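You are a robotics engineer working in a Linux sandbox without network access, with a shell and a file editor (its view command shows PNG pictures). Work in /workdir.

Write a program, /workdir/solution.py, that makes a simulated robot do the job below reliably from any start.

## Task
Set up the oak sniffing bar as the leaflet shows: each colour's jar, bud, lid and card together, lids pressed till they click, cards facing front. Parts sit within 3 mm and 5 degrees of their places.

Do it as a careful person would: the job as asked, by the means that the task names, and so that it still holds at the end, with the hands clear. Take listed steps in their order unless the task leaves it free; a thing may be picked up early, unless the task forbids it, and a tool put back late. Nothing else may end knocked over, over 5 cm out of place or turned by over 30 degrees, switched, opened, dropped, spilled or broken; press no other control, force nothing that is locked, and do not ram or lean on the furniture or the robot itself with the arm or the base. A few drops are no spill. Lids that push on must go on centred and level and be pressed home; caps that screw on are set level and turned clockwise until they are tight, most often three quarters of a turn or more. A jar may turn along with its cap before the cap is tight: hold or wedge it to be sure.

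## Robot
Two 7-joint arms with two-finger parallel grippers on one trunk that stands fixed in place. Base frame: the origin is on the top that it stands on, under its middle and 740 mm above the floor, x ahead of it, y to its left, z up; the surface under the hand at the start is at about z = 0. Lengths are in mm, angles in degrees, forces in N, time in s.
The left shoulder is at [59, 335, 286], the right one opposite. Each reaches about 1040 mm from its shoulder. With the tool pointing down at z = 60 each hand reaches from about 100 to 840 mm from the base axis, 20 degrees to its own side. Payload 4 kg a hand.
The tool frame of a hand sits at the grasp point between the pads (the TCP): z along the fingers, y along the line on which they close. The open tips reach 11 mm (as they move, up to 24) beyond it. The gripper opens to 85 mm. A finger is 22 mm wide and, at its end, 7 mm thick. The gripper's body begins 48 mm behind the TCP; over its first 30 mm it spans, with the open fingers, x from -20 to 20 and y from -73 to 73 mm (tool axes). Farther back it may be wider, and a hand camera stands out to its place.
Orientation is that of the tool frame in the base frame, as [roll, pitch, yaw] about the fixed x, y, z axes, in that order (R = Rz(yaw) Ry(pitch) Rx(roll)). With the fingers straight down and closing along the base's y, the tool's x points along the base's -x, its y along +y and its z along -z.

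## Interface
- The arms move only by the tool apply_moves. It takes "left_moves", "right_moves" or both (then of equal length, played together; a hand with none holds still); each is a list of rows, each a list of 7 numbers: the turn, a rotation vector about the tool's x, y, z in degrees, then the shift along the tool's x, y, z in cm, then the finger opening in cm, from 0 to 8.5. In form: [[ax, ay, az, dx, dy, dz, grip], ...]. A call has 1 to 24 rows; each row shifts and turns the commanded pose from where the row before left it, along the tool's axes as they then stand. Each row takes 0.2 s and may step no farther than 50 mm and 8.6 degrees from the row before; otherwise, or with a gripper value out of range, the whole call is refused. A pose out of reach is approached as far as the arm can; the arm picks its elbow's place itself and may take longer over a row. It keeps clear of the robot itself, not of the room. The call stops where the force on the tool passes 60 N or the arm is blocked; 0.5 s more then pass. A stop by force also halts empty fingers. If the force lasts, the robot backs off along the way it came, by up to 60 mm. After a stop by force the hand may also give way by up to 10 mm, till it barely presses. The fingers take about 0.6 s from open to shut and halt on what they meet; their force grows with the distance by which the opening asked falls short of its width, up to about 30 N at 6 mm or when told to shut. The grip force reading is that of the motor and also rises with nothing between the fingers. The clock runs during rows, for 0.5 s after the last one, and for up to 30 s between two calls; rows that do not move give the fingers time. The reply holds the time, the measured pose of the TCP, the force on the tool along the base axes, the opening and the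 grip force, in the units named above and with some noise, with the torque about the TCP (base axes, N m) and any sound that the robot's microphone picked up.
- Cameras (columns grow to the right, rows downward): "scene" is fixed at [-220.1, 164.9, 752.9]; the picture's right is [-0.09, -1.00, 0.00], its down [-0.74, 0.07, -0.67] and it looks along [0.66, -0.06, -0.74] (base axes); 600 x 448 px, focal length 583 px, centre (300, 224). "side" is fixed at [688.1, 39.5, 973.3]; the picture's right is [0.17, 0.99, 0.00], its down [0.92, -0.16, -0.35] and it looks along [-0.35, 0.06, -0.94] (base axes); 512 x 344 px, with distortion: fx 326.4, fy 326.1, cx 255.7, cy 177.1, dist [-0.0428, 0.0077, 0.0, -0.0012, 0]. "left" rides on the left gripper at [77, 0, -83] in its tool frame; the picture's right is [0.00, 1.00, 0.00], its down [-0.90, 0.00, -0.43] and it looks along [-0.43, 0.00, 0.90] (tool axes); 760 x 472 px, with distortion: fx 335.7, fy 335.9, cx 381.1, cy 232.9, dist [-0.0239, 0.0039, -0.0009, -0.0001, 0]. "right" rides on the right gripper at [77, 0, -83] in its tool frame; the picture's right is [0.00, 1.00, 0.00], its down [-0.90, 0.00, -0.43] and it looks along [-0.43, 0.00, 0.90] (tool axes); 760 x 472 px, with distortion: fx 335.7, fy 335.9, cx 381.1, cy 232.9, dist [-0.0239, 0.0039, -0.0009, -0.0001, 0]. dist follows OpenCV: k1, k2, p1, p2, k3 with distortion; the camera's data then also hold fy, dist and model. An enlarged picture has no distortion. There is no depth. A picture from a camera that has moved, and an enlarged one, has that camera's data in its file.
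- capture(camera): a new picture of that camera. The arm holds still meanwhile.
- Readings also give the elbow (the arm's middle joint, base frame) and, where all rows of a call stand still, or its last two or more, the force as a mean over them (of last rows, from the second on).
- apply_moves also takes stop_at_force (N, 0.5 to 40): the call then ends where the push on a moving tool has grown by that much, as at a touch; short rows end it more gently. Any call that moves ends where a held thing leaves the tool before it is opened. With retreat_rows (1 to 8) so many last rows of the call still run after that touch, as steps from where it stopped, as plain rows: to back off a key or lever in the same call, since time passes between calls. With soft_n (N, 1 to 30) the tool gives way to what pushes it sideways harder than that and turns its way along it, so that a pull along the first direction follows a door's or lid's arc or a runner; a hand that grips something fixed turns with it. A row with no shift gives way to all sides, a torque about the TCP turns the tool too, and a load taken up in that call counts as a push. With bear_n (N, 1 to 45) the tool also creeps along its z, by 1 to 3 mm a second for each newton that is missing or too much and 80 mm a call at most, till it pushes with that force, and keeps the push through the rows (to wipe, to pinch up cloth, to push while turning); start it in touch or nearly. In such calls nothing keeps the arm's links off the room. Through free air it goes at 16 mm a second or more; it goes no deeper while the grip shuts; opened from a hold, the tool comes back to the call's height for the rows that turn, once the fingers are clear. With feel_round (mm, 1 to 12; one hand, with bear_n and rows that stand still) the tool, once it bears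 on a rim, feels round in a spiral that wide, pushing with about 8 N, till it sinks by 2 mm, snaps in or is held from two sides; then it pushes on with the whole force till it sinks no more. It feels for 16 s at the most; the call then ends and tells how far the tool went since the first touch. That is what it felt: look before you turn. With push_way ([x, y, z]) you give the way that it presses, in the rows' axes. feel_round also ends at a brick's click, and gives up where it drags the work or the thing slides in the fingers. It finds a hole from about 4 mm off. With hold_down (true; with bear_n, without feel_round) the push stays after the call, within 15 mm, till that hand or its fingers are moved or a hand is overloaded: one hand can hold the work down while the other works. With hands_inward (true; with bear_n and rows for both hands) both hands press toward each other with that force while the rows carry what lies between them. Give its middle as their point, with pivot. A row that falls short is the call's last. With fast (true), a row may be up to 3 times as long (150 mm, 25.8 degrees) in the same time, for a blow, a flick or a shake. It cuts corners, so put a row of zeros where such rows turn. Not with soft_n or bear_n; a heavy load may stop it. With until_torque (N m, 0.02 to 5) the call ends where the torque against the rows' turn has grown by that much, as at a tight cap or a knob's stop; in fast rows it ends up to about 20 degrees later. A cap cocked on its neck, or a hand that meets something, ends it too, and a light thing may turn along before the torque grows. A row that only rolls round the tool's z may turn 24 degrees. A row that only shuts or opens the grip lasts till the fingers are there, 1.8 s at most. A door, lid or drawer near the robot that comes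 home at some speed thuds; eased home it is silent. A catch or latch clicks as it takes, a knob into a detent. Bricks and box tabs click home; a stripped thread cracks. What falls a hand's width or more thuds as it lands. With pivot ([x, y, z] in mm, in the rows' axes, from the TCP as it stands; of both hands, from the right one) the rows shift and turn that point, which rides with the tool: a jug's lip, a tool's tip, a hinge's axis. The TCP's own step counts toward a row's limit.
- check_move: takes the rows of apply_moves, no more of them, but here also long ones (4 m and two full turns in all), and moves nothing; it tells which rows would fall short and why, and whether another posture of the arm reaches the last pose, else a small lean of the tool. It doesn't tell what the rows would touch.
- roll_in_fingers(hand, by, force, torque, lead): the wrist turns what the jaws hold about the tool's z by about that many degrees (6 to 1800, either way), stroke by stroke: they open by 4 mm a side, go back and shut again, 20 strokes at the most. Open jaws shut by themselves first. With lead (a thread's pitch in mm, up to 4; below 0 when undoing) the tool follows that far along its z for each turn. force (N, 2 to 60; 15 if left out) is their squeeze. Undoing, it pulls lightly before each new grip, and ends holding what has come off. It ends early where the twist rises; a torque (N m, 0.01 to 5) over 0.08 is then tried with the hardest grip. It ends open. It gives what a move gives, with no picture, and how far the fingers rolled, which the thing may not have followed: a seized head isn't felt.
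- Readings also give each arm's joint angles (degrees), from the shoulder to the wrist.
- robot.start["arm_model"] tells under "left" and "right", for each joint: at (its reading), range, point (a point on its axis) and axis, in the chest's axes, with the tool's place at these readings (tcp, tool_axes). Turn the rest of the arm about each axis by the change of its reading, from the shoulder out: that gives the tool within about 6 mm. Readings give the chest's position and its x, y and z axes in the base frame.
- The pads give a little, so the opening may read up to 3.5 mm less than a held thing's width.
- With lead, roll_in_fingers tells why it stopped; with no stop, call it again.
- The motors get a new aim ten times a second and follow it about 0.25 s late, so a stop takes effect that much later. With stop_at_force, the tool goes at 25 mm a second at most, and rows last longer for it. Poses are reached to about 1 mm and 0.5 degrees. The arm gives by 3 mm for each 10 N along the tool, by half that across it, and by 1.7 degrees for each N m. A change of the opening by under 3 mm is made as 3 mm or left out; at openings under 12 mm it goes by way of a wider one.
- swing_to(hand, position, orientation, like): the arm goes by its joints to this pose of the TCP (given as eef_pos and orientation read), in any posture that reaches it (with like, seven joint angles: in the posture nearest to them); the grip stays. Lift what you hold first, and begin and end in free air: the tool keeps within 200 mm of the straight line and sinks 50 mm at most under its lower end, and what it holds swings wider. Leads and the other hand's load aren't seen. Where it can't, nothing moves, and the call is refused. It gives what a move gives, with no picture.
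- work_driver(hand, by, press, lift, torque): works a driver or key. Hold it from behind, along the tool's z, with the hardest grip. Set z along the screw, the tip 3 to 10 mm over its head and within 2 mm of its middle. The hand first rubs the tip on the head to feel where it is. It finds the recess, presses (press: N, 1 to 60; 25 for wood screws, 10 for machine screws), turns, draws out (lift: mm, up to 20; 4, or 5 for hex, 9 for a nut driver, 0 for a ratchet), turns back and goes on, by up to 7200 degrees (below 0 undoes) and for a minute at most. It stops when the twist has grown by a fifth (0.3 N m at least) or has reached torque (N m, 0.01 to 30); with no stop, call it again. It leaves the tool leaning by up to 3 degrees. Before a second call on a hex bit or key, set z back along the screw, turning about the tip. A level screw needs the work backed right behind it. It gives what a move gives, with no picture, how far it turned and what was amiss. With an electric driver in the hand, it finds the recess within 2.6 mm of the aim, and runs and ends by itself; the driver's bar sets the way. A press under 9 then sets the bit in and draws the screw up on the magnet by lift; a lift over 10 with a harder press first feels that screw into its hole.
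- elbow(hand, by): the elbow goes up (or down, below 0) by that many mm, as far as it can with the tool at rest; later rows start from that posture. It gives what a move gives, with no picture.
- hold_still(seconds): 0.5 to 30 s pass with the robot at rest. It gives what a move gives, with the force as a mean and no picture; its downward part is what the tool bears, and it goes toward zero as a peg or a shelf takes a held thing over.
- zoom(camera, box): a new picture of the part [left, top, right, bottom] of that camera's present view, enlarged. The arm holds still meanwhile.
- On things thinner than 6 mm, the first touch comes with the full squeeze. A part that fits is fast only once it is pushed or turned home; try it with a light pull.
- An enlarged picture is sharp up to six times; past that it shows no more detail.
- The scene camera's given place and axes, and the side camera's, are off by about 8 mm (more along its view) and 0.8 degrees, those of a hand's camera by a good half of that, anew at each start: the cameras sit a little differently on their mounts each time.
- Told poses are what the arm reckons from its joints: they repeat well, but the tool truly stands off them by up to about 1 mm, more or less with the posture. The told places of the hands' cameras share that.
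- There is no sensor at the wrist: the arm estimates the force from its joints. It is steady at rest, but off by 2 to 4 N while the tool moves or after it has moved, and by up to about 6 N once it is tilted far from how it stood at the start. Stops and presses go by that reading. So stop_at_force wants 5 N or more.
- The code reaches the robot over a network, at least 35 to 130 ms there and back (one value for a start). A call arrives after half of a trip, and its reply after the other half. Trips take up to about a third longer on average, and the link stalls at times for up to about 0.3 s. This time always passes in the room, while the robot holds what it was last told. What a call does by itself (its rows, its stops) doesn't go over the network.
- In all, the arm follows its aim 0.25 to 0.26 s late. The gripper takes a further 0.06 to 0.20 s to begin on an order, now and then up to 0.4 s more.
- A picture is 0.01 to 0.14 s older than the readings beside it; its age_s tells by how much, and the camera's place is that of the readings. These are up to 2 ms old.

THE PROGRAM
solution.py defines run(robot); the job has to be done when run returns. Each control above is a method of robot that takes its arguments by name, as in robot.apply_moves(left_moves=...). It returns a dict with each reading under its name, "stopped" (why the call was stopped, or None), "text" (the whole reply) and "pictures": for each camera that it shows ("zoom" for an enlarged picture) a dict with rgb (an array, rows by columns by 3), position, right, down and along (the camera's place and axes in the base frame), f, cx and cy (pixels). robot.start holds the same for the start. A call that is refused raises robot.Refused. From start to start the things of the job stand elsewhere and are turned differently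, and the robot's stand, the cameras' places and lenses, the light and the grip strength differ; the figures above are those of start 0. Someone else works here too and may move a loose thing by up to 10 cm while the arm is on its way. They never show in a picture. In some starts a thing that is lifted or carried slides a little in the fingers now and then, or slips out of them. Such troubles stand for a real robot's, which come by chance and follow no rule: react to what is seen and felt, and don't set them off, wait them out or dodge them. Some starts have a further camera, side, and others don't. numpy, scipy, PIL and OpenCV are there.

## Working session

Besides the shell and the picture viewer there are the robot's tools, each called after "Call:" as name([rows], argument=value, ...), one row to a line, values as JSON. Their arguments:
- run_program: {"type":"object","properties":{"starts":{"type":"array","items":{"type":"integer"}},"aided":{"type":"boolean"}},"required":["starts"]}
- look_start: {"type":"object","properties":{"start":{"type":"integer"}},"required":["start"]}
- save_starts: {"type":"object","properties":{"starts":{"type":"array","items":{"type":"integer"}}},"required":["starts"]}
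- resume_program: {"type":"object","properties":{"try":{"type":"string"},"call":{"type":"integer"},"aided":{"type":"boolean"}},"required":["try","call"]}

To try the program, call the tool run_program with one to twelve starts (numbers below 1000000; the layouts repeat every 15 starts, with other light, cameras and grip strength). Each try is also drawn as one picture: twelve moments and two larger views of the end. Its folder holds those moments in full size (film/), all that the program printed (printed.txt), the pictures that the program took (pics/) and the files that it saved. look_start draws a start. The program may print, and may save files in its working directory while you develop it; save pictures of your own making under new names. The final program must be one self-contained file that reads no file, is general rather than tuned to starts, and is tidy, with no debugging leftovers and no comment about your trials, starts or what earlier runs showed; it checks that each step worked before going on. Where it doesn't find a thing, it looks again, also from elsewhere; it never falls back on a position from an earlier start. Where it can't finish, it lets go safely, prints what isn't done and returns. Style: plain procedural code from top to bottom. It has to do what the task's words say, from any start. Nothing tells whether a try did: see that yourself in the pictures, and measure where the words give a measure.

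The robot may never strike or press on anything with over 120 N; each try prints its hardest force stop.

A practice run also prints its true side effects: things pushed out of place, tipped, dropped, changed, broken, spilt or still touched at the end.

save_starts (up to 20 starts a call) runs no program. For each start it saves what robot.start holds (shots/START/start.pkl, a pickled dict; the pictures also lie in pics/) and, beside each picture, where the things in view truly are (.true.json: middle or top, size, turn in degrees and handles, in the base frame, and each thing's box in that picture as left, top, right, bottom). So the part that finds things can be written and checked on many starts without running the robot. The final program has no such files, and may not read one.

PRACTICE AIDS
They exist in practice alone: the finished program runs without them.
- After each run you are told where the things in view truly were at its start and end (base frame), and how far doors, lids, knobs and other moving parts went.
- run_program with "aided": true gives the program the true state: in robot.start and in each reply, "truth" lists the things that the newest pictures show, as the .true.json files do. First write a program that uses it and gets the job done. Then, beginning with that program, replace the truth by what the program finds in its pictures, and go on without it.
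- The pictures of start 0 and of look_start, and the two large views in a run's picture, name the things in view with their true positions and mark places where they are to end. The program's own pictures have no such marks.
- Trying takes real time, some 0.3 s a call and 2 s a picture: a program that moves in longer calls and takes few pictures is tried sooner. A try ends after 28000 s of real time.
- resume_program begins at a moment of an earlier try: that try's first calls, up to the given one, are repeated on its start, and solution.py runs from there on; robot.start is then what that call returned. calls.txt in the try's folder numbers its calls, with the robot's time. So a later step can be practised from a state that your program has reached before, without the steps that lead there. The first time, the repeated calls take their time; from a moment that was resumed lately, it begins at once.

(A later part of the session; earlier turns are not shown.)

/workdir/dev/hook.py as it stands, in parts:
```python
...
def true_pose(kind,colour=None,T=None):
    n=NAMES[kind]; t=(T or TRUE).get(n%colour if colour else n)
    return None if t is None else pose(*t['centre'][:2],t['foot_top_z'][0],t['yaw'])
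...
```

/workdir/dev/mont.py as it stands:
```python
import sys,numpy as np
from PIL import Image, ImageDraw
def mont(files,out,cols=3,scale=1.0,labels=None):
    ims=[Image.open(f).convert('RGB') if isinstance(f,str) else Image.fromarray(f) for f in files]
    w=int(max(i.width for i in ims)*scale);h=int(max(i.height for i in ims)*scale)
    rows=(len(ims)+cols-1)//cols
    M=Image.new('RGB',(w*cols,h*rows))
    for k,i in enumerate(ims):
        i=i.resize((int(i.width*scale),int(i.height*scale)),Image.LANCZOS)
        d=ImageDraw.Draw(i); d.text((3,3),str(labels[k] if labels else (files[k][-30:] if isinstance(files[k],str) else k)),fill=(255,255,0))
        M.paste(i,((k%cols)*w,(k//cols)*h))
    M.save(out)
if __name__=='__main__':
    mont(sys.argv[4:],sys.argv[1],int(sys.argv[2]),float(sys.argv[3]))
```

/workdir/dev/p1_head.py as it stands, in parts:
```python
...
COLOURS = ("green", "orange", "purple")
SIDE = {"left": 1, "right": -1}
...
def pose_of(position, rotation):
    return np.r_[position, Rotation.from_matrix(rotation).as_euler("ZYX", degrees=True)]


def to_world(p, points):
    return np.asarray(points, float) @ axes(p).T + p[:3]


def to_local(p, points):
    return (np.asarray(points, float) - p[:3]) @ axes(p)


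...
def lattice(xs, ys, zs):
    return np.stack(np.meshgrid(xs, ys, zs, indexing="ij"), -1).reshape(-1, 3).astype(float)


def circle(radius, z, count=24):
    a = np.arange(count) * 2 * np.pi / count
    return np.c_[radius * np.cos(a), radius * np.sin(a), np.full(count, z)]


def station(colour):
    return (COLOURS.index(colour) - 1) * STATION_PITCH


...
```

Call:
run_program(starts=[0,3,8,12,28,29], aided=true)

```text
start 0: the program ran to its end; ended at 209 s after 128 calls; force stops 0; side effects: none; picture: runs/021_start0/film.png
truly, at the start (base frame, mm): oak jar bar middle [427.0, 78.0, 14.0], turned -153.0 degrees; green sniffing jar middle [426.0, 439.0, 26.0], turned -171.0 degrees; green bud middle [125.0, 28.0, 14.0], turned -36.0 degrees; green name card middle [247.0, -126.0, 63.0], turned -124.0 degrees; orange sniffing jar middle [540.0, 270.0, 26.0], turned -126.0 degrees; orange bud middle [167.0, 114.0, 14.0], turned -22.0 degrees; orange name card middle [279.0, -147.0, 63.0], turned -124.0 degrees; purple sniffing jar middle [398.0, 336.0, 26.0], turned -161.0 degrees; purple bud middle [146.0, 71.0, 14.0], turned -8.0 degrees; purple name card middle [216.0, -105.0, 63.0], turned -124.0 degrees; green lens lid middle [660.0, 173.0, 8.0], turned -133.0 degrees; orange lens lid middle [514.0, 365.0, 8.0], turned -129.0 degrees; purple lens lid middle [743.0, 212.0, 8.0], turned -165.0 degrees; leaflet middle [572.0, -139.0, 133.0], turned -139.0 degrees; card holder middle [246.0, -125.0, 13.0], turned -124.0 degrees; sample tray middle [146.0, 71.0, 4.0], turned -116.0 degrees
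truly, at the end (base frame, mm): oak jar bar middle [427.0, 78.0, 14.0], turned -153.0 degrees; green sniffing jar middle [426.0, 439.0, 26.0], turned -171.0 degrees; green bud middle [125.0, 28.0, 14.0], turned -36.0 degrees; green name card middle [247.0, -126.0, 63.0], turned -124.0 degrees; orange sniffing jar middle [540.0, 270.0, 26.0], turned -126.0 degrees; orange bud middle [167.0, 114.0, 14.0], turned -22.0 degrees; orange name card middle [279.0, -147.0, 63.0], turned -124.0 degrees; purple sniffing jar middle [398.0, 336.0, 26.0], turned -161.0 degrees; purple bud middle [146.0, 71.0, 14.0], turned -8.0 degrees; purple name card middle [216.0, -105.0, 63.0], turned -124.0 degrees; green lens lid middle [660.0, 173.0, 8.0], turned -133.0 degrees; orange lens lid middle [514.0, 365.0, 8.0], turned -129.0 degrees; purple lens lid middle [743.0, 212.0, 8.0], turned -165.0 degrees
jar green l [105.   0.] room 53 chk 1 cpu 0 elb 669
jar orange l [60.  0.] room 39 chk 1 cpu 0 elb 618
jar purple l [60.  0.] room 59 chk 1 cpu 0 elb 674
lid green l [45.  0.] room 47 chk 1 cpu 0 elb 523
lid orange l [75.  0.] room 27 chk 1 cpu 0 elb 628
lid purple l [60.  0.] room 37 chk 1 cpu 0 elb 449
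{'apply_moves': 49, 'n': 128, 'swing_to': 2, 'check_move': 41, 'capture': 36} 208.8

start 3: the program ran to its end; ended at 250 s after 143 calls; force stops 0; side effects: none; picture: runs/021_start3/film.png
truly, at the start (base frame, mm): oak jar bar middle [302.0, -53.0, 14.0], turned -64.0 degrees; green sniffing jar middle [-6.0, 116.0, 26.0], turned -29.0 degrees; green bud middle [336.0, -415.0, 14.0], turned 14.0 degrees; green name card middle [528.0, -175.0, 63.0], turned -9.0 degrees; orange sniffing jar middle [136.0, 130.0, 26.0], turned -39.0 degrees; orange bud middle [297.0, -327.0, 14.0], turned 28.0 degrees; orange name card middle [534.0, -138.0, 63.0], turned -9.0 degrees; purple sniffing jar middle [93.0, -53.0, 26.0], turned -45.0 degrees; purple bud middle [316.0, -371.0, 14.0], turned 42.0 degrees; purple name card middle [522.0, -213.0, 63.0], turned -9.0 degrees; green lens lid middle [297.0, 169.0, 8.0], turned -51.0 degrees; orange lens lid middle [53.0, 188.0, 8.0], turned -53.0 degrees; purple lens lid middle [150.0, 260.0, 8.0], turned -56.0 degrees; leaflet middle [509.0, 195.0, 133.0], turned -49.0 degrees; card holder middle [528.0, -177.0, 13.0], turned -9.0 degrees; sample tray middle [316.0, -371.0, 4.0], turned -66.0 degrees
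truly, at the end (base frame, mm): oak jar bar middle [302.0, -53.0, 14.0], turned -64.0 degrees; green sniffing jar middle [-6.0, 116.0, 26.0], turned -29.0 degrees; green bud middle [336.0, -415.0, 14.0], turned 14.0 degrees; green name card middle [528.0, -175.0, 63.0], turned -9.0 degrees; orange sniffing jar middle [136.0, 130.0, 26.0], turned -39.0 degrees; orange bud middle [297.0, -327.0, 14.0], turned 28.0 degrees; orange name card middle [534.0, -138.0, 63.0], turned -9.0 degrees; purple sniffing jar middle [93.0, -53.0, 26.0], turned -45.0 degrees; purple bud middle [316.0, -371.0, 14.0], turned 42.0 degrees; purple name card middle [522.0, -213.0, 63.0], turned -9.0 degrees; green lens lid middle [297.0, 169.0, 8.0], turned -51.0 degrees; orange lens lid middle [53.0, 188.0, 8.0], turned -53.0 degrees; purple lens lid middle [150.0, 260.0, 8.0], turned -56.0 degrees
jar green r [-135.    0.] room 21 chk 2 cpu 0 elb 640
jar orange r [0. 0.] room 46 chk 1 cpu 0 elb 568
jar purple l [105.   0.] room 13 chk 2 cpu 0 elb 675
lid green l [45.  0.] room 35 chk 1 cpu 0 elb 691
lid orange r [0. 0.] room 17 chk 2 cpu 0 elb 595
lid purple r [-90.  20.] room 13 chk 3 cpu 0 elb 589
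{'apply_moves': 59, 'n': 143, 'swing_to': 2, 'check_move': 46, 'capture': 36} 250.4

start 8: the program ran to its end; ended at 248 s after 144 calls; force stops 0; side effects: none; picture: runs/021_start8/film.png
truly, at the start (base frame, mm): oak jar bar middle [292.0, -77.0, 14.0], turned -37.0 degrees; green sniffing jar middle [2.0, 148.0, 26.0], turned -65.0 degrees; green bud middle [388.0, -388.0, 14.0], turned 32.0 degrees; green name card middle [525.0, -196.0, 63.0], turned -51.0 degrees; orange sniffing jar middle [144.0, 124.0, 26.0], turned -32.0 degrees; orange bud middle [324.0, -317.0, 14.0], turned 46.0 degrees; orange name card middle [554.0, -172.0, 63.0], turned -51.0 degrees; purple sniffing jar middle [37.0, -88.0, 26.0], turned -38.0 degrees; purple bud middle [356.0, -353.0, 14.0], turned 60.0 degrees; purple name card middle [495.0, -219.0, 63.0], turned -51.0 degrees; green lens lid middle [234.0, 192.0, 8.0], turned -53.0 degrees; orange lens lid middle [64.0, 91.0, 8.0], turned -52.0 degrees; purple lens lid middle [75.0, 203.0, 8.0], turned -27.0 degrees; leaflet middle [520.0, 172.0, 133.0], turned -51.0 degrees; sample tray middle [356.0, -353.0, 4.0], turned -48.0 degrees; card holder middle [524.0, -196.0, 13.0], turned -51.0 degrees
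truly, at the end (base frame, mm): oak jar bar middle [292.0, -77.0, 14.0], turned -37.0 degrees; green sniffing jar middle [2.0, 148.0, 26.0], turned -65.0 degrees; green bud middle [388.0, -388.0, 14.0], turned 32.0 degrees; green name card middle [525.0, -196.0, 63.0], turned -51.0 degrees; orange sniffing jar middle [144.0, 124.0, 26.0], turned -32.0 degrees; orange bud middle [324.0, -317.0, 14.0], turned 46.0 degrees; orange name card middle [554.0, -172.0, 63.0], turned -51.0 degrees; purple sniffing jar middle [37.0, -88.0, 26.0], turned -38.0 degrees; purple bud middle [356.0, -353.0, 14.0], turned 60.0 degrees; purple name card middle [495.0, -219.0, 63.0], turned -51.0 degrees; green lens lid middle [234.0, 192.0, 8.0], turned -53.0 degrees; orange lens lid middle [64.0, 91.0, 8.0], turned -52.0 degrees; purple lens lid middle [75.0, 203.0, 8.0], turned -27.0 degrees
jar green r [0. 0.] room 28 chk 2 cpu 0 elb 608
jar orange r [0. 0.] room 43 chk 1 cpu 0 elb 618
jar purple l [120. -10.] room 24 chk 2 cpu 0 elb 645
lid green l [ 90. -10.] room 24 chk 1 cpu 0 elb 697
lid orange l [15. 30.] room 13 chk 1 cpu 0 elb 677
lid purple r [-135.   10.] room 18 chk 6 cpu 0 elb 585
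{'apply_moves': 58, 'n': 144, 'swing_to': 2, 'check_move': 48, 'capture': 36} 248.2

start 12: the program ran to its end; ended at 226 s after 134 calls; force stops 0; side effects: none; picture: runs/021_start12/film.png
truly, at the start (base frame, mm): oak jar bar middle [361.0, -114.0, 14.0], turned -36.0 degrees; green sniffing jar middle [79.0, -85.0, 26.0], turned -8.0 degrees; green bud middle [543.0, -400.0, 14.0], turned 29.0 degrees; green name card middle [594.0, -282.0, 63.0], turned -48.0 degrees; orange sniffing jar middle [185.0, 56.0, 26.0], turned -37.0 degrees; orange bud middle [483.0, -325.0, 14.0], turned 43.0 degrees; orange name card middle [623.0, -257.0, 63.0], turned -48.0 degrees; purple sniffing jar middle [154.0, -33.0, 26.0], turned -39.0 degrees; purple bud middle [513.0, -362.0, 14.0], turned 57.0 degrees; purple name card middle [566.0, -307.0, 63.0], turned -48.0 degrees; green lens lid middle [265.0, 129.0, 8.0], turned -40.0 degrees; orange lens lid middle [66.0, 112.0, 8.0], turned -43.0 degrees; purple lens lid middle [134.0, 160.0, 8.0], turned -63.0 degrees; leaflet middle [588.0, 43.0, 133.0], turned -55.0 degrees; sample tray middle [513.0, -363.0, 4.0], turned -51.0 degrees; card holder middle [594.0, -283.0, 13.0], turned -48.0 degrees
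truly, at the end (base frame, mm): oak jar bar middle [361.0, -114.0, 14.0], turned -36.0 degrees; green sniffing jar middle [79.0, -85.0, 26.0], turned -8.0 degrees; green bud middle [543.0, -400.0, 14.0], turned 29.0 degrees; green name card middle [594.0, -282.0, 63.0], turned -48.0 degrees; orange sniffing jar middle [185.0, 56.0, 26.0], turned -37.0 degrees; orange bud middle [483.0, -325.0, 14.0], turned 43.0 degrees; orange name card middle [623.0, -257.0, 63.0], turned -48.0 degrees; purple sniffing jar middle [154.0, -33.0, 26.0], turned -39.0 degrees; purple bud middle [513.0, -362.0, 14.0], turned 57.0 degrees; purple name card middle [566.0, -307.0, 63.0], turned -48.0 degrees; green lens lid middle [265.0, 129.0, 8.0], turned -40.0 degrees; orange lens lid middle [66.0, 112.0, 8.0], turned -43.0 degrees; purple lens lid middle [134.0, 160.0, 8.0], turned -63.0 degrees
jar green l [90.  0.] room 17 chk 1 cpu 0 elb 646
jar orange l [45.  0.] room 25 chk 1 cpu 0 elb 671
jar purple l [30.  0.] room 23 chk 1 cpu 0 elb 636
lid green l [0. 0.] room 38 chk 1 cpu 0 elb 633
lid orange r [-150.    0.] room 19 chk 2 cpu 0 elb 634
lid purple r [0. 0.] room 29 chk 1 cpu 0 elb 536
{'apply_moves': 54, 'n': 134, 'swing_to': 2, 'check_move': 42, 'capture': 36} 225.9

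start 28: the program ran to its end; ended at 245 s after 146 calls; force stops 0; side effects: none; picture: runs/021_start28/film.png
truly, at the start (base frame, mm): oak jar bar middle [296.0, -48.0, 14.0], turned -46.0 degrees; green sniffing jar middle [-10.0, 119.0, 26.0], turned -48.0 degrees; green bud middle [370.0, -366.0, 14.0], turned 49.0 degrees; green name card middle [643.0, -150.0, 63.0], turned -77.0 degrees; orange sniffing jar middle [154.0, 133.0, 26.0], turned -36.0 degrees; orange bud middle [288.0, -317.0, 14.0], turned 63.0 degrees; orange name card middle [680.0, -141.0, 63.0], turned -77.0 degrees; purple sniffing jar middle [120.0, -36.0, 26.0], turned -35.0 degrees; purple bud middle [329.0, -341.0, 14.0], turned 77.0 degrees; purple name card middle [606.0, -158.0, 63.0], turned -77.0 degrees; green lens lid middle [261.0, 213.0, 8.0], turned -49.0 degrees; orange lens lid middle [73.0, 225.0, 8.0], turned -50.0 degrees; purple lens lid middle [173.0, 267.0, 8.0], turned -31.0 degrees; leaflet middle [462.0, 225.0, 133.0], turned -47.0 degrees; sample tray middle [329.0, -341.0, 4.0], turned -31.0 degrees; card holder middle [642.0, -150.0, 13.0], turned -77.0 degrees
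truly, at the end (base frame, mm): oak jar bar middle [296.0, -48.0, 14.0], turned -46.0 degrees; green sniffing jar middle [-10.0, 119.0, 26.0], turned -48.0 degrees; green bud middle [370.0, -366.0, 14.0], turned 49.0 degrees; green name card middle [643.0, -150.0, 63.0], turned -77.0 degrees; orange sniffing jar middle [154.0, 133.0, 26.0], turned -36.0 degrees; orange bud middle [288.0, -317.0, 14.0], turned 63.0 degrees; orange name card middle [680.0, -141.0, 63.0], turned -77.0 degrees; purple sniffing jar middle [120.0, -36.0, 26.0], turned -35.0 degrees; purple bud middle [329.0, -341.0, 14.0], turned 77.0 degrees; purple name card middle [606.0, -158.0, 63.0], turned -77.0 degrees; green lens lid middle [261.0, 213.0, 8.0], turned -49.0 degrees; orange lens lid middle [73.0, 225.0, 8.0], turned -50.0 degrees; purple lens lid middle [173.0, 267.0, 8.0], turned -31.0 degrees
jar green r [-135.    0.] room 22 chk 2 cpu 0 elb 633
jar orange r [0. 0.] room 40 chk 1 cpu 0 elb 547
jar purple r [-165.    0.] room 13 chk 1 cpu 0 elb 689
lid green r [15.  0.] room 18 chk 1 cpu 0 elb 479
lid orange r [-30.  20.] room 8 chk 7 cpu 0 elb 518
lid purple r [30.  0.] room 10 chk 5 cpu 0 elb 468
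{'apply_moves': 56, 'n': 146, 'swing_to': 2, 'check_move': 52, 'capture': 36} 244.7

start 29: the program ran to its end; ended at 223 s after 132 calls; force stops 0; side effects: none; picture: runs/021_start29/film.png
truly, at the start (base frame, mm): oak jar bar middle [371.0, -55.0, 14.0], turned -30.0 degrees; green sniffing jar middle [71.0, -68.0, 26.0], turned -7.0 degrees; green bud middle [440.0, -396.0, 14.0], turned 36.0 degrees; green name card middle [592.0, -254.0, 63.0], turned -31.0 degrees; orange sniffing jar middle [188.0, 78.0, 26.0], turned -66.0 degrees; orange bud middle [372.0, -329.0, 14.0], turned 50.0 degrees; orange name card middle [611.0, -222.0, 63.0], turned -31.0 degrees; purple sniffing jar middle [126.0, -13.0, 26.0], turned -45.0 degrees; purple bud middle [406.0, -363.0, 14.0], turned 64.0 degrees; purple name card middle [572.0, -287.0, 63.0], turned -31.0 degrees; green lens lid middle [273.0, 157.0, 8.0], turned -43.0 degrees; orange lens lid middle [60.0, 125.0, 8.0], turned -74.0 degrees; purple lens lid middle [155.0, 179.0, 8.0], turned -69.0 degrees; leaflet middle [567.0, 105.0, 133.0], turned -40.0 degrees; sample tray middle [406.0, -363.0, 4.0], turned -44.0 degrees; card holder middle [591.0, -255.0, 13.0], turned -31.0 degrees
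truly, at the end (base frame, mm): oak jar bar middle [371.0, -55.0, 14.0], turned -30.0 degrees; green sniffing jar middle [71.0, -68.0, 26.0], turned -7.0 degrees; green bud middle [440.0, -396.0, 14.0], turned 36.0 degrees; green name card middle [592.0, -254.0, 63.0], turned -31.0 degrees; orange sniffing jar middle [188.0, 78.0, 26.0], turned -66.0 degrees; orange bud middle [372.0, -329.0, 14.0], turned 50.0 degrees; orange name card middle [611.0, -222.0, 63.0], turned -31.0 degrees; purple sniffing jar middle [126.0, -13.0, 26.0], turned -45.0 degrees; purple bud middle [406.0, -363.0, 14.0], turned 64.0 degrees; purple name card middle [572.0, -287.0, 63.0], turned -31.0 degrees; green lens lid middle [273.0, 157.0, 8.0], turned -43.0 degrees; orange lens lid middle [60.0, 125.0, 8.0], turned -74.0 degrees; purple lens lid middle [155.0, 179.0, 8.0], turned -69.0 degrees
jar green l [90.  0.] room 7 chk 1 cpu 0 elb 657
jar orange l [0. 0.] room 30 chk 1 cpu 0 elb 669
jar purple l [180.   0.] room 14 chk 1 cpu 0 elb 683
lid green l [45.  0.] room 31 chk 1 cpu 0 elb 682
lid orange l [135. -10.] room 15 chk 1 cpu 0 elb 694
lid purple r [165.   0.] room 23 chk 2 cpu 0 elb 573
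{'apply_moves': 52, 'n': 132, 'swing_to': 2, 'check_move': 42, 'capture': 36} 222.8
```

```bash
cd /workdir; cat > dev/p3a_view.py <<'E'
# ---------------------------------------------------------------- pictures

def view_of(picture, hand):
    """A picture without distortion, with its camera as it was told."""
    lens = np.array([[picture["f"], 0, picture["cx"] - 0.5], [0, picture.get("fy", picture["f"]), picture["cy"] - 0.5],
                     [0, 0, 1]])
    rgb = picture["rgb"]
    if "dist" in picture:
        rgb = cv2.undistort(rgb, lens, np.array(picture["dist"]))
    told = pose_of(picture["position"], np.array([picture["right"], picture["down"], picture["along"]]).T)
    return SimpleNamespace(rgb=rgb.astype(np.float32), lens=lens, told=told, hand=hand, maps={})


E
cat > dev/off.py <<'E'
import sys,glob,pickle; sys.path.insert(0,'/workdir/dev')
from mont import mont
src=''.join(open(f).read() for f in sorted(glob.glob('/workdir/dev/p[1-4]*.py')))+open('/workdir/dev/hook.py').read()
exec(compile(src,'src','exec'))
def load(run):
    L=pickle.load(open(f'/workdir/runs/{run}/log.pkl','rb'))
    for p in L:
        if 'jpg' in p: p['rgb']=cv2.imdecode(p['jpg'],1)
    return L
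RUNS=['020_start11','020_start13']+['021_start%d'%s for s in(0,3,8,12,28,29)]
E
cat > /tmp/v.py <<'E'
exec(open('dev/off.py').read())
ims=[]
def samp(v,P):
    d=to_local(v.told,P)@v.lens.T; uv=d[:,:2]/d[:,2:]; ok=(d[:,2]>0)&(uv[:,0]>5)&(uv[:,0]<755)&(uv[:,1]>5)&(uv[:,1]<280)
    return v.rgb[uv[ok,1].astype(int),uv[ok,0].astype(int)]
ST={}
for r in RUNS:
    L=load(r); T=L[-1]['truth']
    for h in SIDE:
        V=[view_of(p,h) for p in L if p['cam']==h and p['tag']=='survey']
        px=np.vstack([v.rgb[:280:4,::4].reshape(-1,3) for v in V]); px=px[(px.min(1)>70)&(px.max(1)<250)&(px.min(1)>.72*px.max(1))]
        w=np.median(px,0); print(r,h[0],w,end=' ')
        V=[view_of(p,h) for p in L if p['cam']==h]
        def add(k,P):
            a=np.vstack([samp(v,P) for v in V])/w
            if len(a)>8:
                a=a[a.min(1)/a.max(1)<.75]
                if len(a)>3: ST.setdefault(k,[]).append(np.median(a,0))
        for c in COLOURS:
            add('jar '+c,to_world(true_pose('jar',c,T),circle(6,20,8))); add('lid '+c,to_world(true_pose('lid',c,T),circle(23,16,8))); add('bud '+c,to_world(true_pose('bud',c,T),circle(4,12,8)))
            add('label '+c,to_world(true_pose('bar',None,T),lattice(station(c)+np.array([-28,-10,10,28]),[-52,-46],[27])))
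        add('oak',to_world(true_pose('bar',None,T),lattice([-140,-48,48,140],[-20,0,20],[26])))
    print()
    ims+=[L[1]['rgb'],[p for p in L if p['tag']=='holder'][0]['rgb']]
for k in sorted(ST):
    a=np.array(ST[k],np.float32); hsv=cv2.cvtColor(a[None],cv2.COLOR_RGB2HSV)[0]
    print('%-13s'%k,len(a),'H',np.percentile(hsv[:,0],[0,50,100]).round(),'S',np.percentile(hsv[:,1],[0,50,100]),'V',np.percentile(hsv[:,2],[0,50,100]))
mont(ims,'dev/m1.png',4,0.6)
E
python3 /tmp/v.py
```

```text
020_start11 l [148. 151. 152.] 020_start11 r [130. 138. 140.] 
020_start13 l [166. 165. 150.] 020_start13 r [156. 155. 148.] 
021_start0 l [138. 145. 145.] 021_start0 r [152. 169. 173.] 
021_start3 l [163. 167. 162.] 021_start3 r [148. 160. 160.] 
021_start8 l [176. 173. 164.] 021_start8 r [151. 153. 146.] 
021_start12 l [182. 186. 185.] 021_start12 r [169. 170. 167.] 
021_start28 l [153. 149. 136.] 021_start28 r [158. 153. 141.] 
021_start29 l [155. 159. 153.] 021_start29 r [147. 145. 137.] 
bud green     13 H [84. 85. 88.] S [0.43 0.58 0.67] V [0.61 0.8  1.01]
bud orange    16 H [26. 28. 31.] S [0.66 0.81 0.9 ] V [0.8  1.13 1.3 ]
bud purple    15 H [265. 272. 275.] S [0.44 0.5  0.65] V [0.48 0.73 1.05]
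jar green     15 H [ 98. 106. 126.] S [0.29 0.49 0.69] V [0.84 0.91 1.  ]
jar orange    16 H [14. 19. 23.] S [0.58 0.74 0.88] V [1.1  1.32 1.4 ]
jar purple    16 H [259. 266. 273.] S [0.35 0.5  0.6 ] V [0.88 1.04 1.11]
label green   16 H [ 53.  96. 106.] S [0.47 0.54 0.66] V [0.82 1.   1.11]
label orange  16 H [18. 21. 24.] S [0.64 0.78 0.9 ] V [1.07 1.38 1.58]
label purple  16 H [  5. 271. 333.] S [0.22 0.48 0.61] V [0.82 1.08 1.31]
lid green     15 H [ 96. 103. 108.] S [0.43 0.54 0.72] V [0.65 1.02 1.23]
lid orange    16 H [ 9. 20. 24.] S [0.56 0.77 0.86] V [1.26 1.41 1.69]
lid purple    14 H [262. 267. 272.] S [0.44 0.49 0.53] V [0.95 1.23 1.38]
oak           16 H [28. 30. 33.] S [0.5  0.57 0.69] V [0.8  0.95 1.15]
```

View /workdir/dev/m1.png

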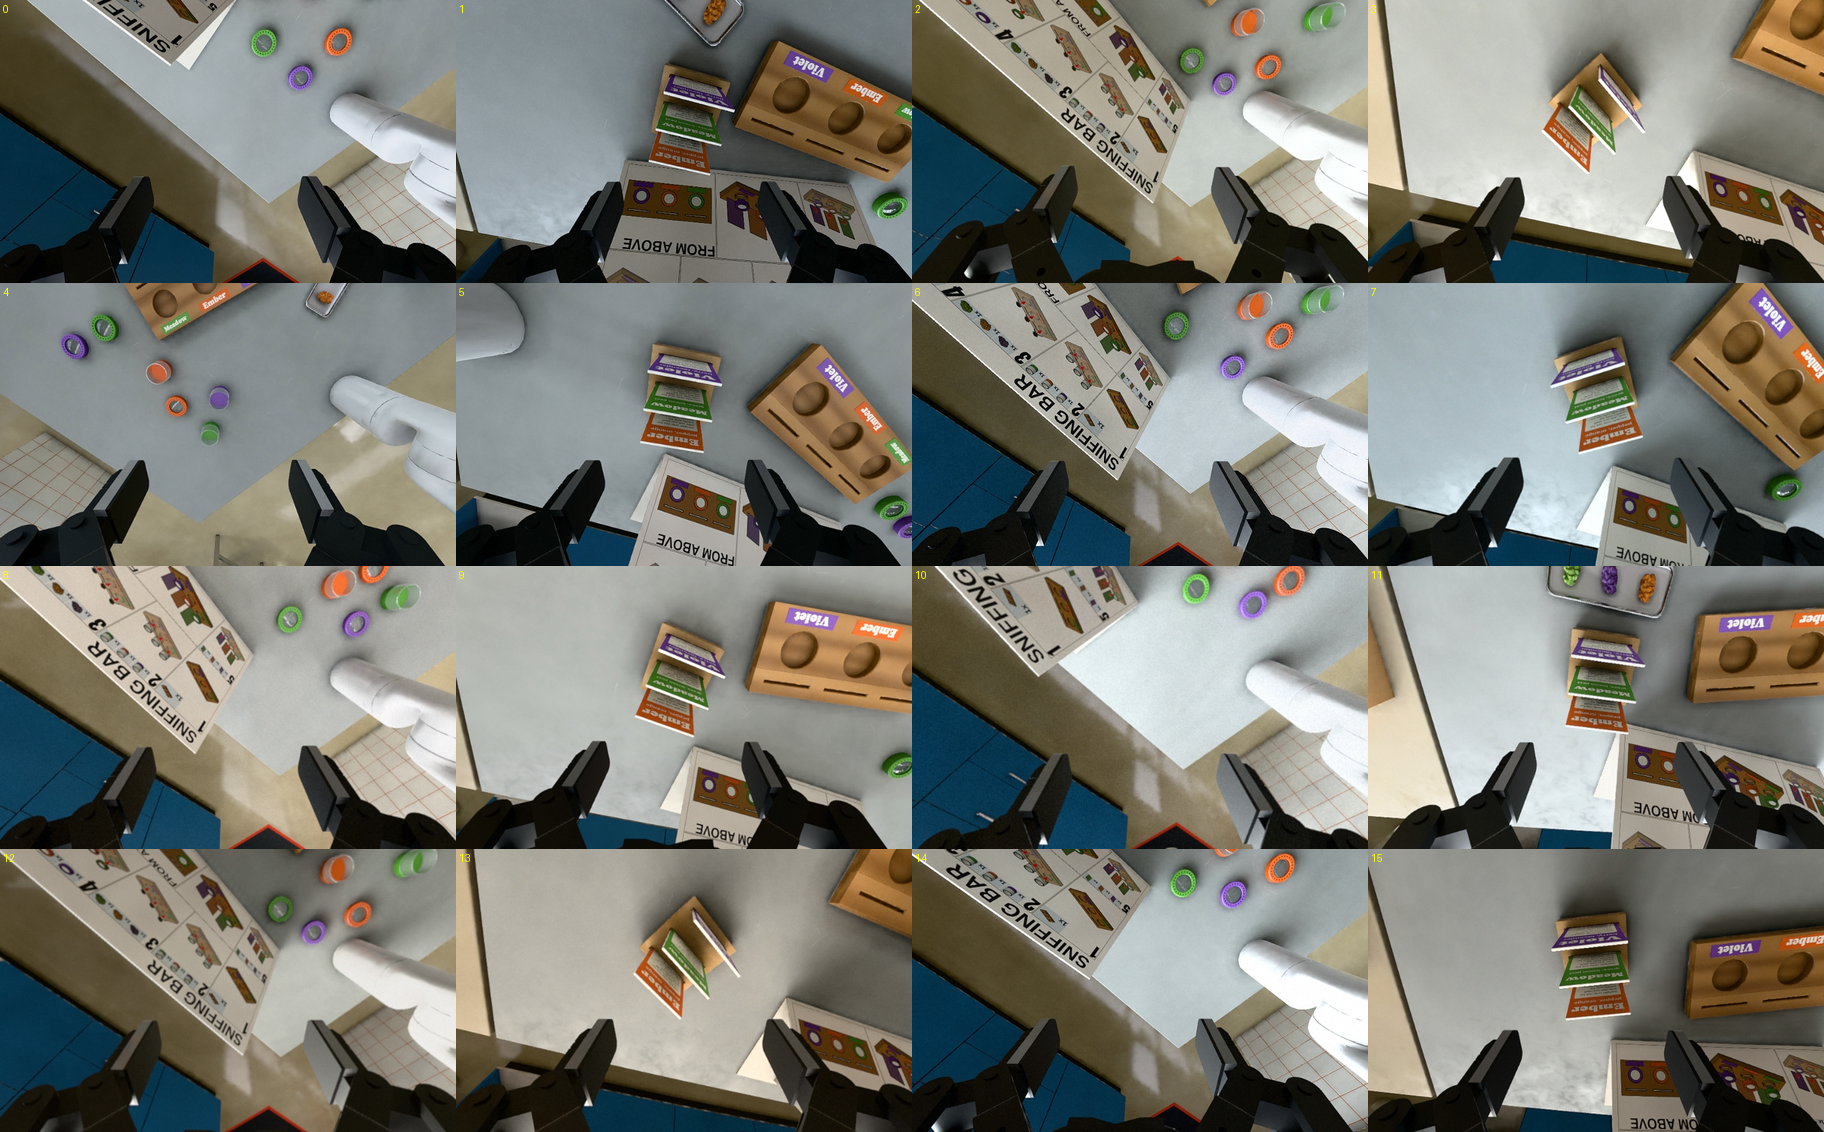

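```bash
cd /workdir && ls dev && cat dev/p1_head.py dev/p2_move.py
```

```text
base0.py
c1.py
cam.py
e1.py
e2.py
e3.py
e4.py
e5.py
e6.py
e7.py
e8.py
e9.py
geo1.pkl
geo1.py
go.py
hook.py
lay.py
m1.png
m2.png
mont.py
off.py
p1_head.py
p2_move.py
p3a_view.py
"""Sets up the oak sniffing bar in the leaflet's order: jars, buds, lids, cards.

Lengths are in mm and angles in degrees. A pose is [x, y, z, yaw, pitch, roll] in the base frame.
A thing's pose is that of the middle of its underside; its front faces its own -y.
A hand's pose is that of its TCP, with z up along the wrist, y along the closing line and the camera towards -x.
"""
from types import SimpleNamespace

import cv2
import numpy as np
from scipy.optimize import least_squares
from scipy.spatial.transform import Rotation

COLOURS = ("green", "orange", "purple")
SIDE = {"left": 1, "right": -1}
HAND_TO_TOOL = np.diag([-1.0, 1.0, -1.0])
SHOULDER_X, SHOULDER_Y, WRIST_LENGTH = 60, 330, 309

BAR_TOP, STATION_PITCH = 26, 96
SEATS = {"jar": (-8, 15), "bud": (-8, 35), "lid": (-8, 61), "card": (42, 15)}
HOLDER_SLOTS = (-38, 0, 38)

# Solids: pose of the middle, half sizes, and the radius by which the outline is rounded outwards.
SHAPES = {
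    "jar": [((0, 0, 26, 0, 0, 0), (0, 0, 26), 25)],
    "bud": [((0, 0, 10, 0, 0, 0), (6, 0, 10), 11)],
    "lid": [((0, 0, 8, 0, 0, 0), (0, 0, 8), 28)],
    "card": [((0, 0, 58, 0, 0, 0), (35, 3, 58), 0)],
    "bar": [((0, 0, 13, 0, 0, 0), (150, 62, 14), 0)],
    "holder": [((0, 0, 13, 0, 0, 0), (46, 50, 13), 0)],
    "leaflet": [((0, -29, 133, 0, 0, -27), (210, 4, 149), 8), ((0, 67, 133, 0, 0, 12.5), (210, 4, 136), 8),
                ((0, 20, 50, 0, 0, 0), (210, 70, 50), 0)],
    "robot": [((0, 0, 30, 0, 0, 0), (0, 0, 30), 50), ((-20, 0, 80, 0, 0, 0), (90, 28, 32), 0),
              ((-70, 0, 405, 0, -15, 0), (0, 0, 320), 24),
              ((60, 330, 170, 0, 0, 0), (0, 0, 170), 52), ((60, -330, 170, 0, 0, 0), (0, 0, 170), 52)],
}

S = SimpleNamespace()


class Trouble(Exception):
    """A step did not work out."""


# ---------------------------------------------------------------- geometry

def pose(*values):
    return np.array(list(values) + [0] * (6 - len(values)), float)


def axes(p):
    return Rotation.from_euler("ZYX", p[3:], degrees=True).as_matrix()


def pose_of(position, rotation):
    return np.r_[position, Rotation.from_matrix(rotation).as_euler("ZYX", degrees=True)]


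def to_world(p, points):
    return np.asarray(points, float) @ axes(p).T + p[:3]


def to_local(p, points):
    return (np.asarray(points, float) - p[:3]) @ axes(p)


def compose(p, q):
    return pose_of(to_world(p, q[:3]), axes(p) @ axes(q))


def inverse(p):
    return pose_of(to_local(p, [0, 0, 0]), axes(p).T)


def raised(p, height):
    return p + pose(0, 0, height)


def wrap(angle):
    return (angle + 180) % 360 - 180


def lattice(xs, ys, zs):
    return np.stack(np.meshgrid(xs, ys, zs, indexing="ij"), -1).reshape(-1, 3).astype(float)


def circle(radius, z, count=24):
    a = np.arange(count) * 2 * np.pi / count
    return np.c_[radius * np.cos(a), radius * np.sin(a), np.full(count, z)]


def station(colour):
    return (COLOURS.index(colour) - 1) * STATION_PITCH


def seat(kind, colour):
    """Where a part belongs, by the bar's latest pose."""
    return compose(S.places["bar", None], pose(station(colour), *SEATS[kind]))


# ---------------------------------------------------------------- moving

def command(name, **arguments):
    try:
        reply = getattr(S.robot, name)(**arguments)
    except S.robot.Refused as refusal:
        raise Trouble(f"{name} was refused: {refusal}")
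    if "left_eef_pos" in reply:
        S.readings = reply
    return reply


def reading(hand, name):
    return S.readings[f"{hand}_{name}"]


def hand_pose(hand):
    tool = Rotation.from_euler("xyz", reading(hand, "orientation"), degrees=True).as_matrix()
    return pose_of(reading(hand, "eef_pos"), tool @ HAND_TO_TOOL)


def between(start, goals, step, turn):
    """Poses from start through the goals, no farther apart than step and turn."""
    poses = [start]
    for goal in goals:
        change = goal - poses[-1]
        count = int(max(np.linalg.norm(change[:3]) / step, np.abs(change[3:]).sum() / turn)) + 1
        poses += list(np.linspace(poses[-1], goal, count + 1)[1:])
    return poses


def rows_along(hand, goals, step, turn):
    poses = between(hand_pose(hand), goals, step, turn)
    rows = []
    for a, b in zip(poses, poses[1:]):
        tool = axes(a) @ HAND_TO_TOOL
        spin = Rotation.from_matrix(tool.T @ axes(b) @ HAND_TO_TOOL).as_rotvec(degrees=True)
        rows.append(np.r_[spin, (b - a)[:3] @ tool / 10, S.opening[hand] / 10].tolist())
    return rows


def play(hand, rows, **options):
    for first in range(0, len(rows), 24):
        reply = command("apply_moves", **{hand + "_moves": rows[first:first + 24]}, **options)
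        if reply["stopped"]:
            break
    return reply


def still(hand, count=1, **options):
    return play(hand, [[0, 0, 0, 0, 0, 0, S.opening[hand] / 10]] * count, **options)


def set_opening(hand, opening):
    S.opening[hand] = opening
    still(hand, 2)


def shift(hand, goal, step=30, **options):
    """A straight move that turns the hand the short way round."""
    now = hand_pose(hand)
    goal = pose(*goal[:3], now[3] + wrap(goal[3] - now[3]), *goal[4:])
    return play(hand, rows_along(hand, [goal], step, 6), **options)


def lift(hand, height, step=20):
    reply = shift(hand, raised(hand_pose(hand), height), step)
    if reply["stopped"]:
        raise Trouble(reply["stopped"])


def lower(hand, z, force, step=4):
    """Goes straight down to z or to a touch; tells how far above z the hand stays."""
    now = hand_pose(hand)
    shift(hand, raised(now, z - now[2]), step, stop_at_force=force)
    return hand_pose(hand)[2] - z


def settle(hand, goal, point=(0, 0, 0), within=0.5):
    """Moves to a nearby pose until the given point of the hand is within so much of its place."""
    for _ in range(5):
        error = to_world(hand_pose(hand), point) - to_world(goal, point)
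        if np.hypot(*error[:2]) < within and abs(error[2]) < 2 and abs(wrap(hand_pose(hand)[3] - goal[3])) < 0.5:
            return
        shift(hand, goal, 10)


# ---------------------------------------------------------------- keeping clear

def finger_reach(opening):
    """How far the fingertips reach below the TCP."""
    return np.sqrt(57 ** 2 - (opening / 2 - 6.3) ** 2) - 33


def hand_points(opening):
    """Points on the outside of the fingers, the gripper, its camera and the wrist."""
    tip, half = -finger_reach(opening), opening / 2
    outline = [(11, half, tip), (11, half + 7, tip), (11, half + 14, tip + 14), (14, half + 19, tip + 30),
               (18, half + 26, tip + 46), (20, 56 + opening / 5, 48), (20, 56 + opening / 5, 70)]
    parts = [lattice((-x, 0, x), (-y, y), [z]) for x, y, z in outline]
    parts += [lattice((-20, 20), (-30, 0, 30), [50]), lattice((-102, -80, -58), (-25, 0, 25), (60, 90, 125)),
              lattice([68], (-30, 0, 30), (90, 120, 150))]
    return np.vstack(parts + [circle(50, z, 12) for z in range(80, 340, 32)])


def load_points(hand):
    """Points on what the hand holds, in the hand's frame."""
    if S.load[hand] is None:
        return np.zeros((0, 3))
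    kind, grasp = S.load[hand]
    middle, half, radius = SHAPES[kind][0]
    core = lattice(*[np.unique([-h, 0, h]) for h in half]) + middle[:3]
    return to_world(grasp, (core[:, None] + circle(radius, 0, 8)).reshape(-1, 3))


def solids(ignore=()):
    things = {**S.places, **{part: seat(*part) for part in S.done}, ("robot", None): pose()}
    return [(compose(place, pose(*middle)), half, radius) for name, place in things.items() if name not in ignore
            for middle, half, radius in SHAPES[name[0]]]


def clearance(poses, points, obstacles):
    cloud = np.vstack([to_world(p, points) for p in poses])
    least = np.inf
    for middle, half, radius in obstacles:
        out = np.maximum(np.abs(to_local(middle, cloud)) - half, 0)
        least = min(least, np.hypot(np.maximum(np.hypot(out[:, 0], out[:, 1]) - radius, 0), out[:, 2]).min())
    return least


def polar(hand, point):
    """Distance and bearing from the hand's shoulder."""
    x, y = point[0] - SHOULDER_X, point[1] - SIDE[hand] * SHOULDER_Y
    return np.array([np.hypot(x, y), np.degrees(np.arctan2(y, x))])


def wrist_polar(hand, p):
    return polar(hand, to_world(p, (0, 0, WRIST_LENGTH)))


def unwrapped(hand, goal):
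    """The goal with its yaw on the turn that keeps the arm's last joint in range, and that joint's angle there."""
    now = hand_pose(hand)
    swing = wrist_polar(hand, goal)[1] - wrist_polar(hand, now)[1]
    neutral = now[3] + swing + SIDE[hand] * reading(hand, "joint angles")[6]
    twist = wrap(goal[3] - neutral)
    return pose(*goal[:3], neutral + twist, *goal[4:]), abs(twist)


def route(hand, goal, below=0):
    """Poses that lead up, round the shoulder and down to the goal, or None. The arm must also reach below it."""
    now, goal = hand_pose(hand), unwrapped(hand, goal)[0]
    points = np.vstack([hand_points(S.opening[hand]), load_points(hand)])
    lowest = 88 - min((points @ axes(p)[2]).min() for p in (now, goal))
    sweep = np.linspace(now, goal, 7)
    distance, bearing = np.linspace(polar(hand, now), polar(hand, goal), 7).T
    arc = sweep.copy()
    arc[:, 0] = SHOULDER_X + distance * np.cos(np.radians(bearing))
    arc[:, 1] = SIDE[hand] * SHOULDER_Y + distance * np.sin(np.radians(bearing))
    obstacles, tries = solids(), 0
    margin = min(18, clearance([raised(p, max(lowest - p[2], 0)) for p in (now, goal)], points, obstacles) - 1)
    for floor in lowest + np.array([0, 25, 50, 90, 140, 210]):
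        for way in (sweep.copy(), arc.copy()):
            way[:, 2] = np.maximum(way[:, 2], floor)
            if clearance(between(way[0], way[1:], 15, 10), points, obstacles) < max(margin, 4):
                continue
            rows = rows_along(hand, [*way, goal, raised(goal, -below)], 400, 90)
            if "short" not in command("check_move", **{hand + "_moves": rows})["text"]:
                return [*way, goal]
            tries += 1
            if tries == 4:
                return None
    return None


def follow(hand, way):
    reply = play(hand, rows_along(hand, way + way[-1:], 40, 8))
    if reply["stopped"]:
        raise Trouble(reply["stopped"])
    now = hand_pose(hand)
    if np.linalg.norm(now[:3] - way[-1][:3]) > 12 or abs(wrap(now[3] - way[-1][3])) > 4:
        raise Trouble("the arm fell short of its goal")


def travel(hand, goal):
    """Takes the hand to the goal if there is a clear way; tells whether it did."""
    use(hand)
    way = route(hand, goal)
    if way:
        follow(hand, way)
    return bool(way)


def unwind(hand):
    """Brings a raised arm into its elbow-up posture in front of its shoulder."""
    command("swing_to", hand=hand, position=[400, SIDE[hand] * SHOULDER_Y, 430], orientation=[180, 0, 0],
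            like=[0, 10, 0, 70, 0, 100, 0])


def park(hand):
    way = route(hand, pose(230, SIDE[hand] * 590, 450, 180 + SIDE[hand] * 57))
    if not way:
        lift(hand, 430 - hand_pose(hand)[2], 40)
        unwind(hand)
        way = route(hand, pose(230, SIDE[hand] * 590, 450, 180 + SIDE[hand] * 57))
    if way:
        follow(hand, way)


def use(hand):
    """One arm works at a time; the other waits at its side."""
    if S.active != hand:
        park(S.active)
        S.active = hand


def approach(options, opening, above, ignore, hands=None):
    """Takes a hand to so much above the best of the poses that it can reach; tells the hand and that pose."""
    points, obstacles = hand_points(opening), solids(ignore)
    hands = hands or sorted(SIDE, key=lambda hand: hand != S.active)
    ranked = []
    for option in options:
        room = clearance([raised(option, z) for z in np.linspace(0, above, 6)], points, obstacles)
        for hand in hands:
            if room > 3 and 248 < wrist_polar(hand, option)[0] < 700:
                strain = max(unwrapped(hand, option)[1] - 100, 0) / 8 + abs(option[4]) / 2
                ranked.append((strain + 60 / min(room, 20) + 6 * (hand != S.active), hand, option))
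    ranked.sort(key=lambda entry: entry[0])
    for first in range(0, min(len(ranked), 90), 10):
        for _, hand, option in sorted(ranked[first:first + 10], key=lambda entry: entry[1] != ranked[first][1]):
            use(hand)
            if S.load[hand] is None:
                S.opening[hand] = opening
            way = route(hand, raised(option, above), above)
            if way:
                follow(hand, way)
                return hand, option
    raise Trouble("no hand finds a clear way there")
```

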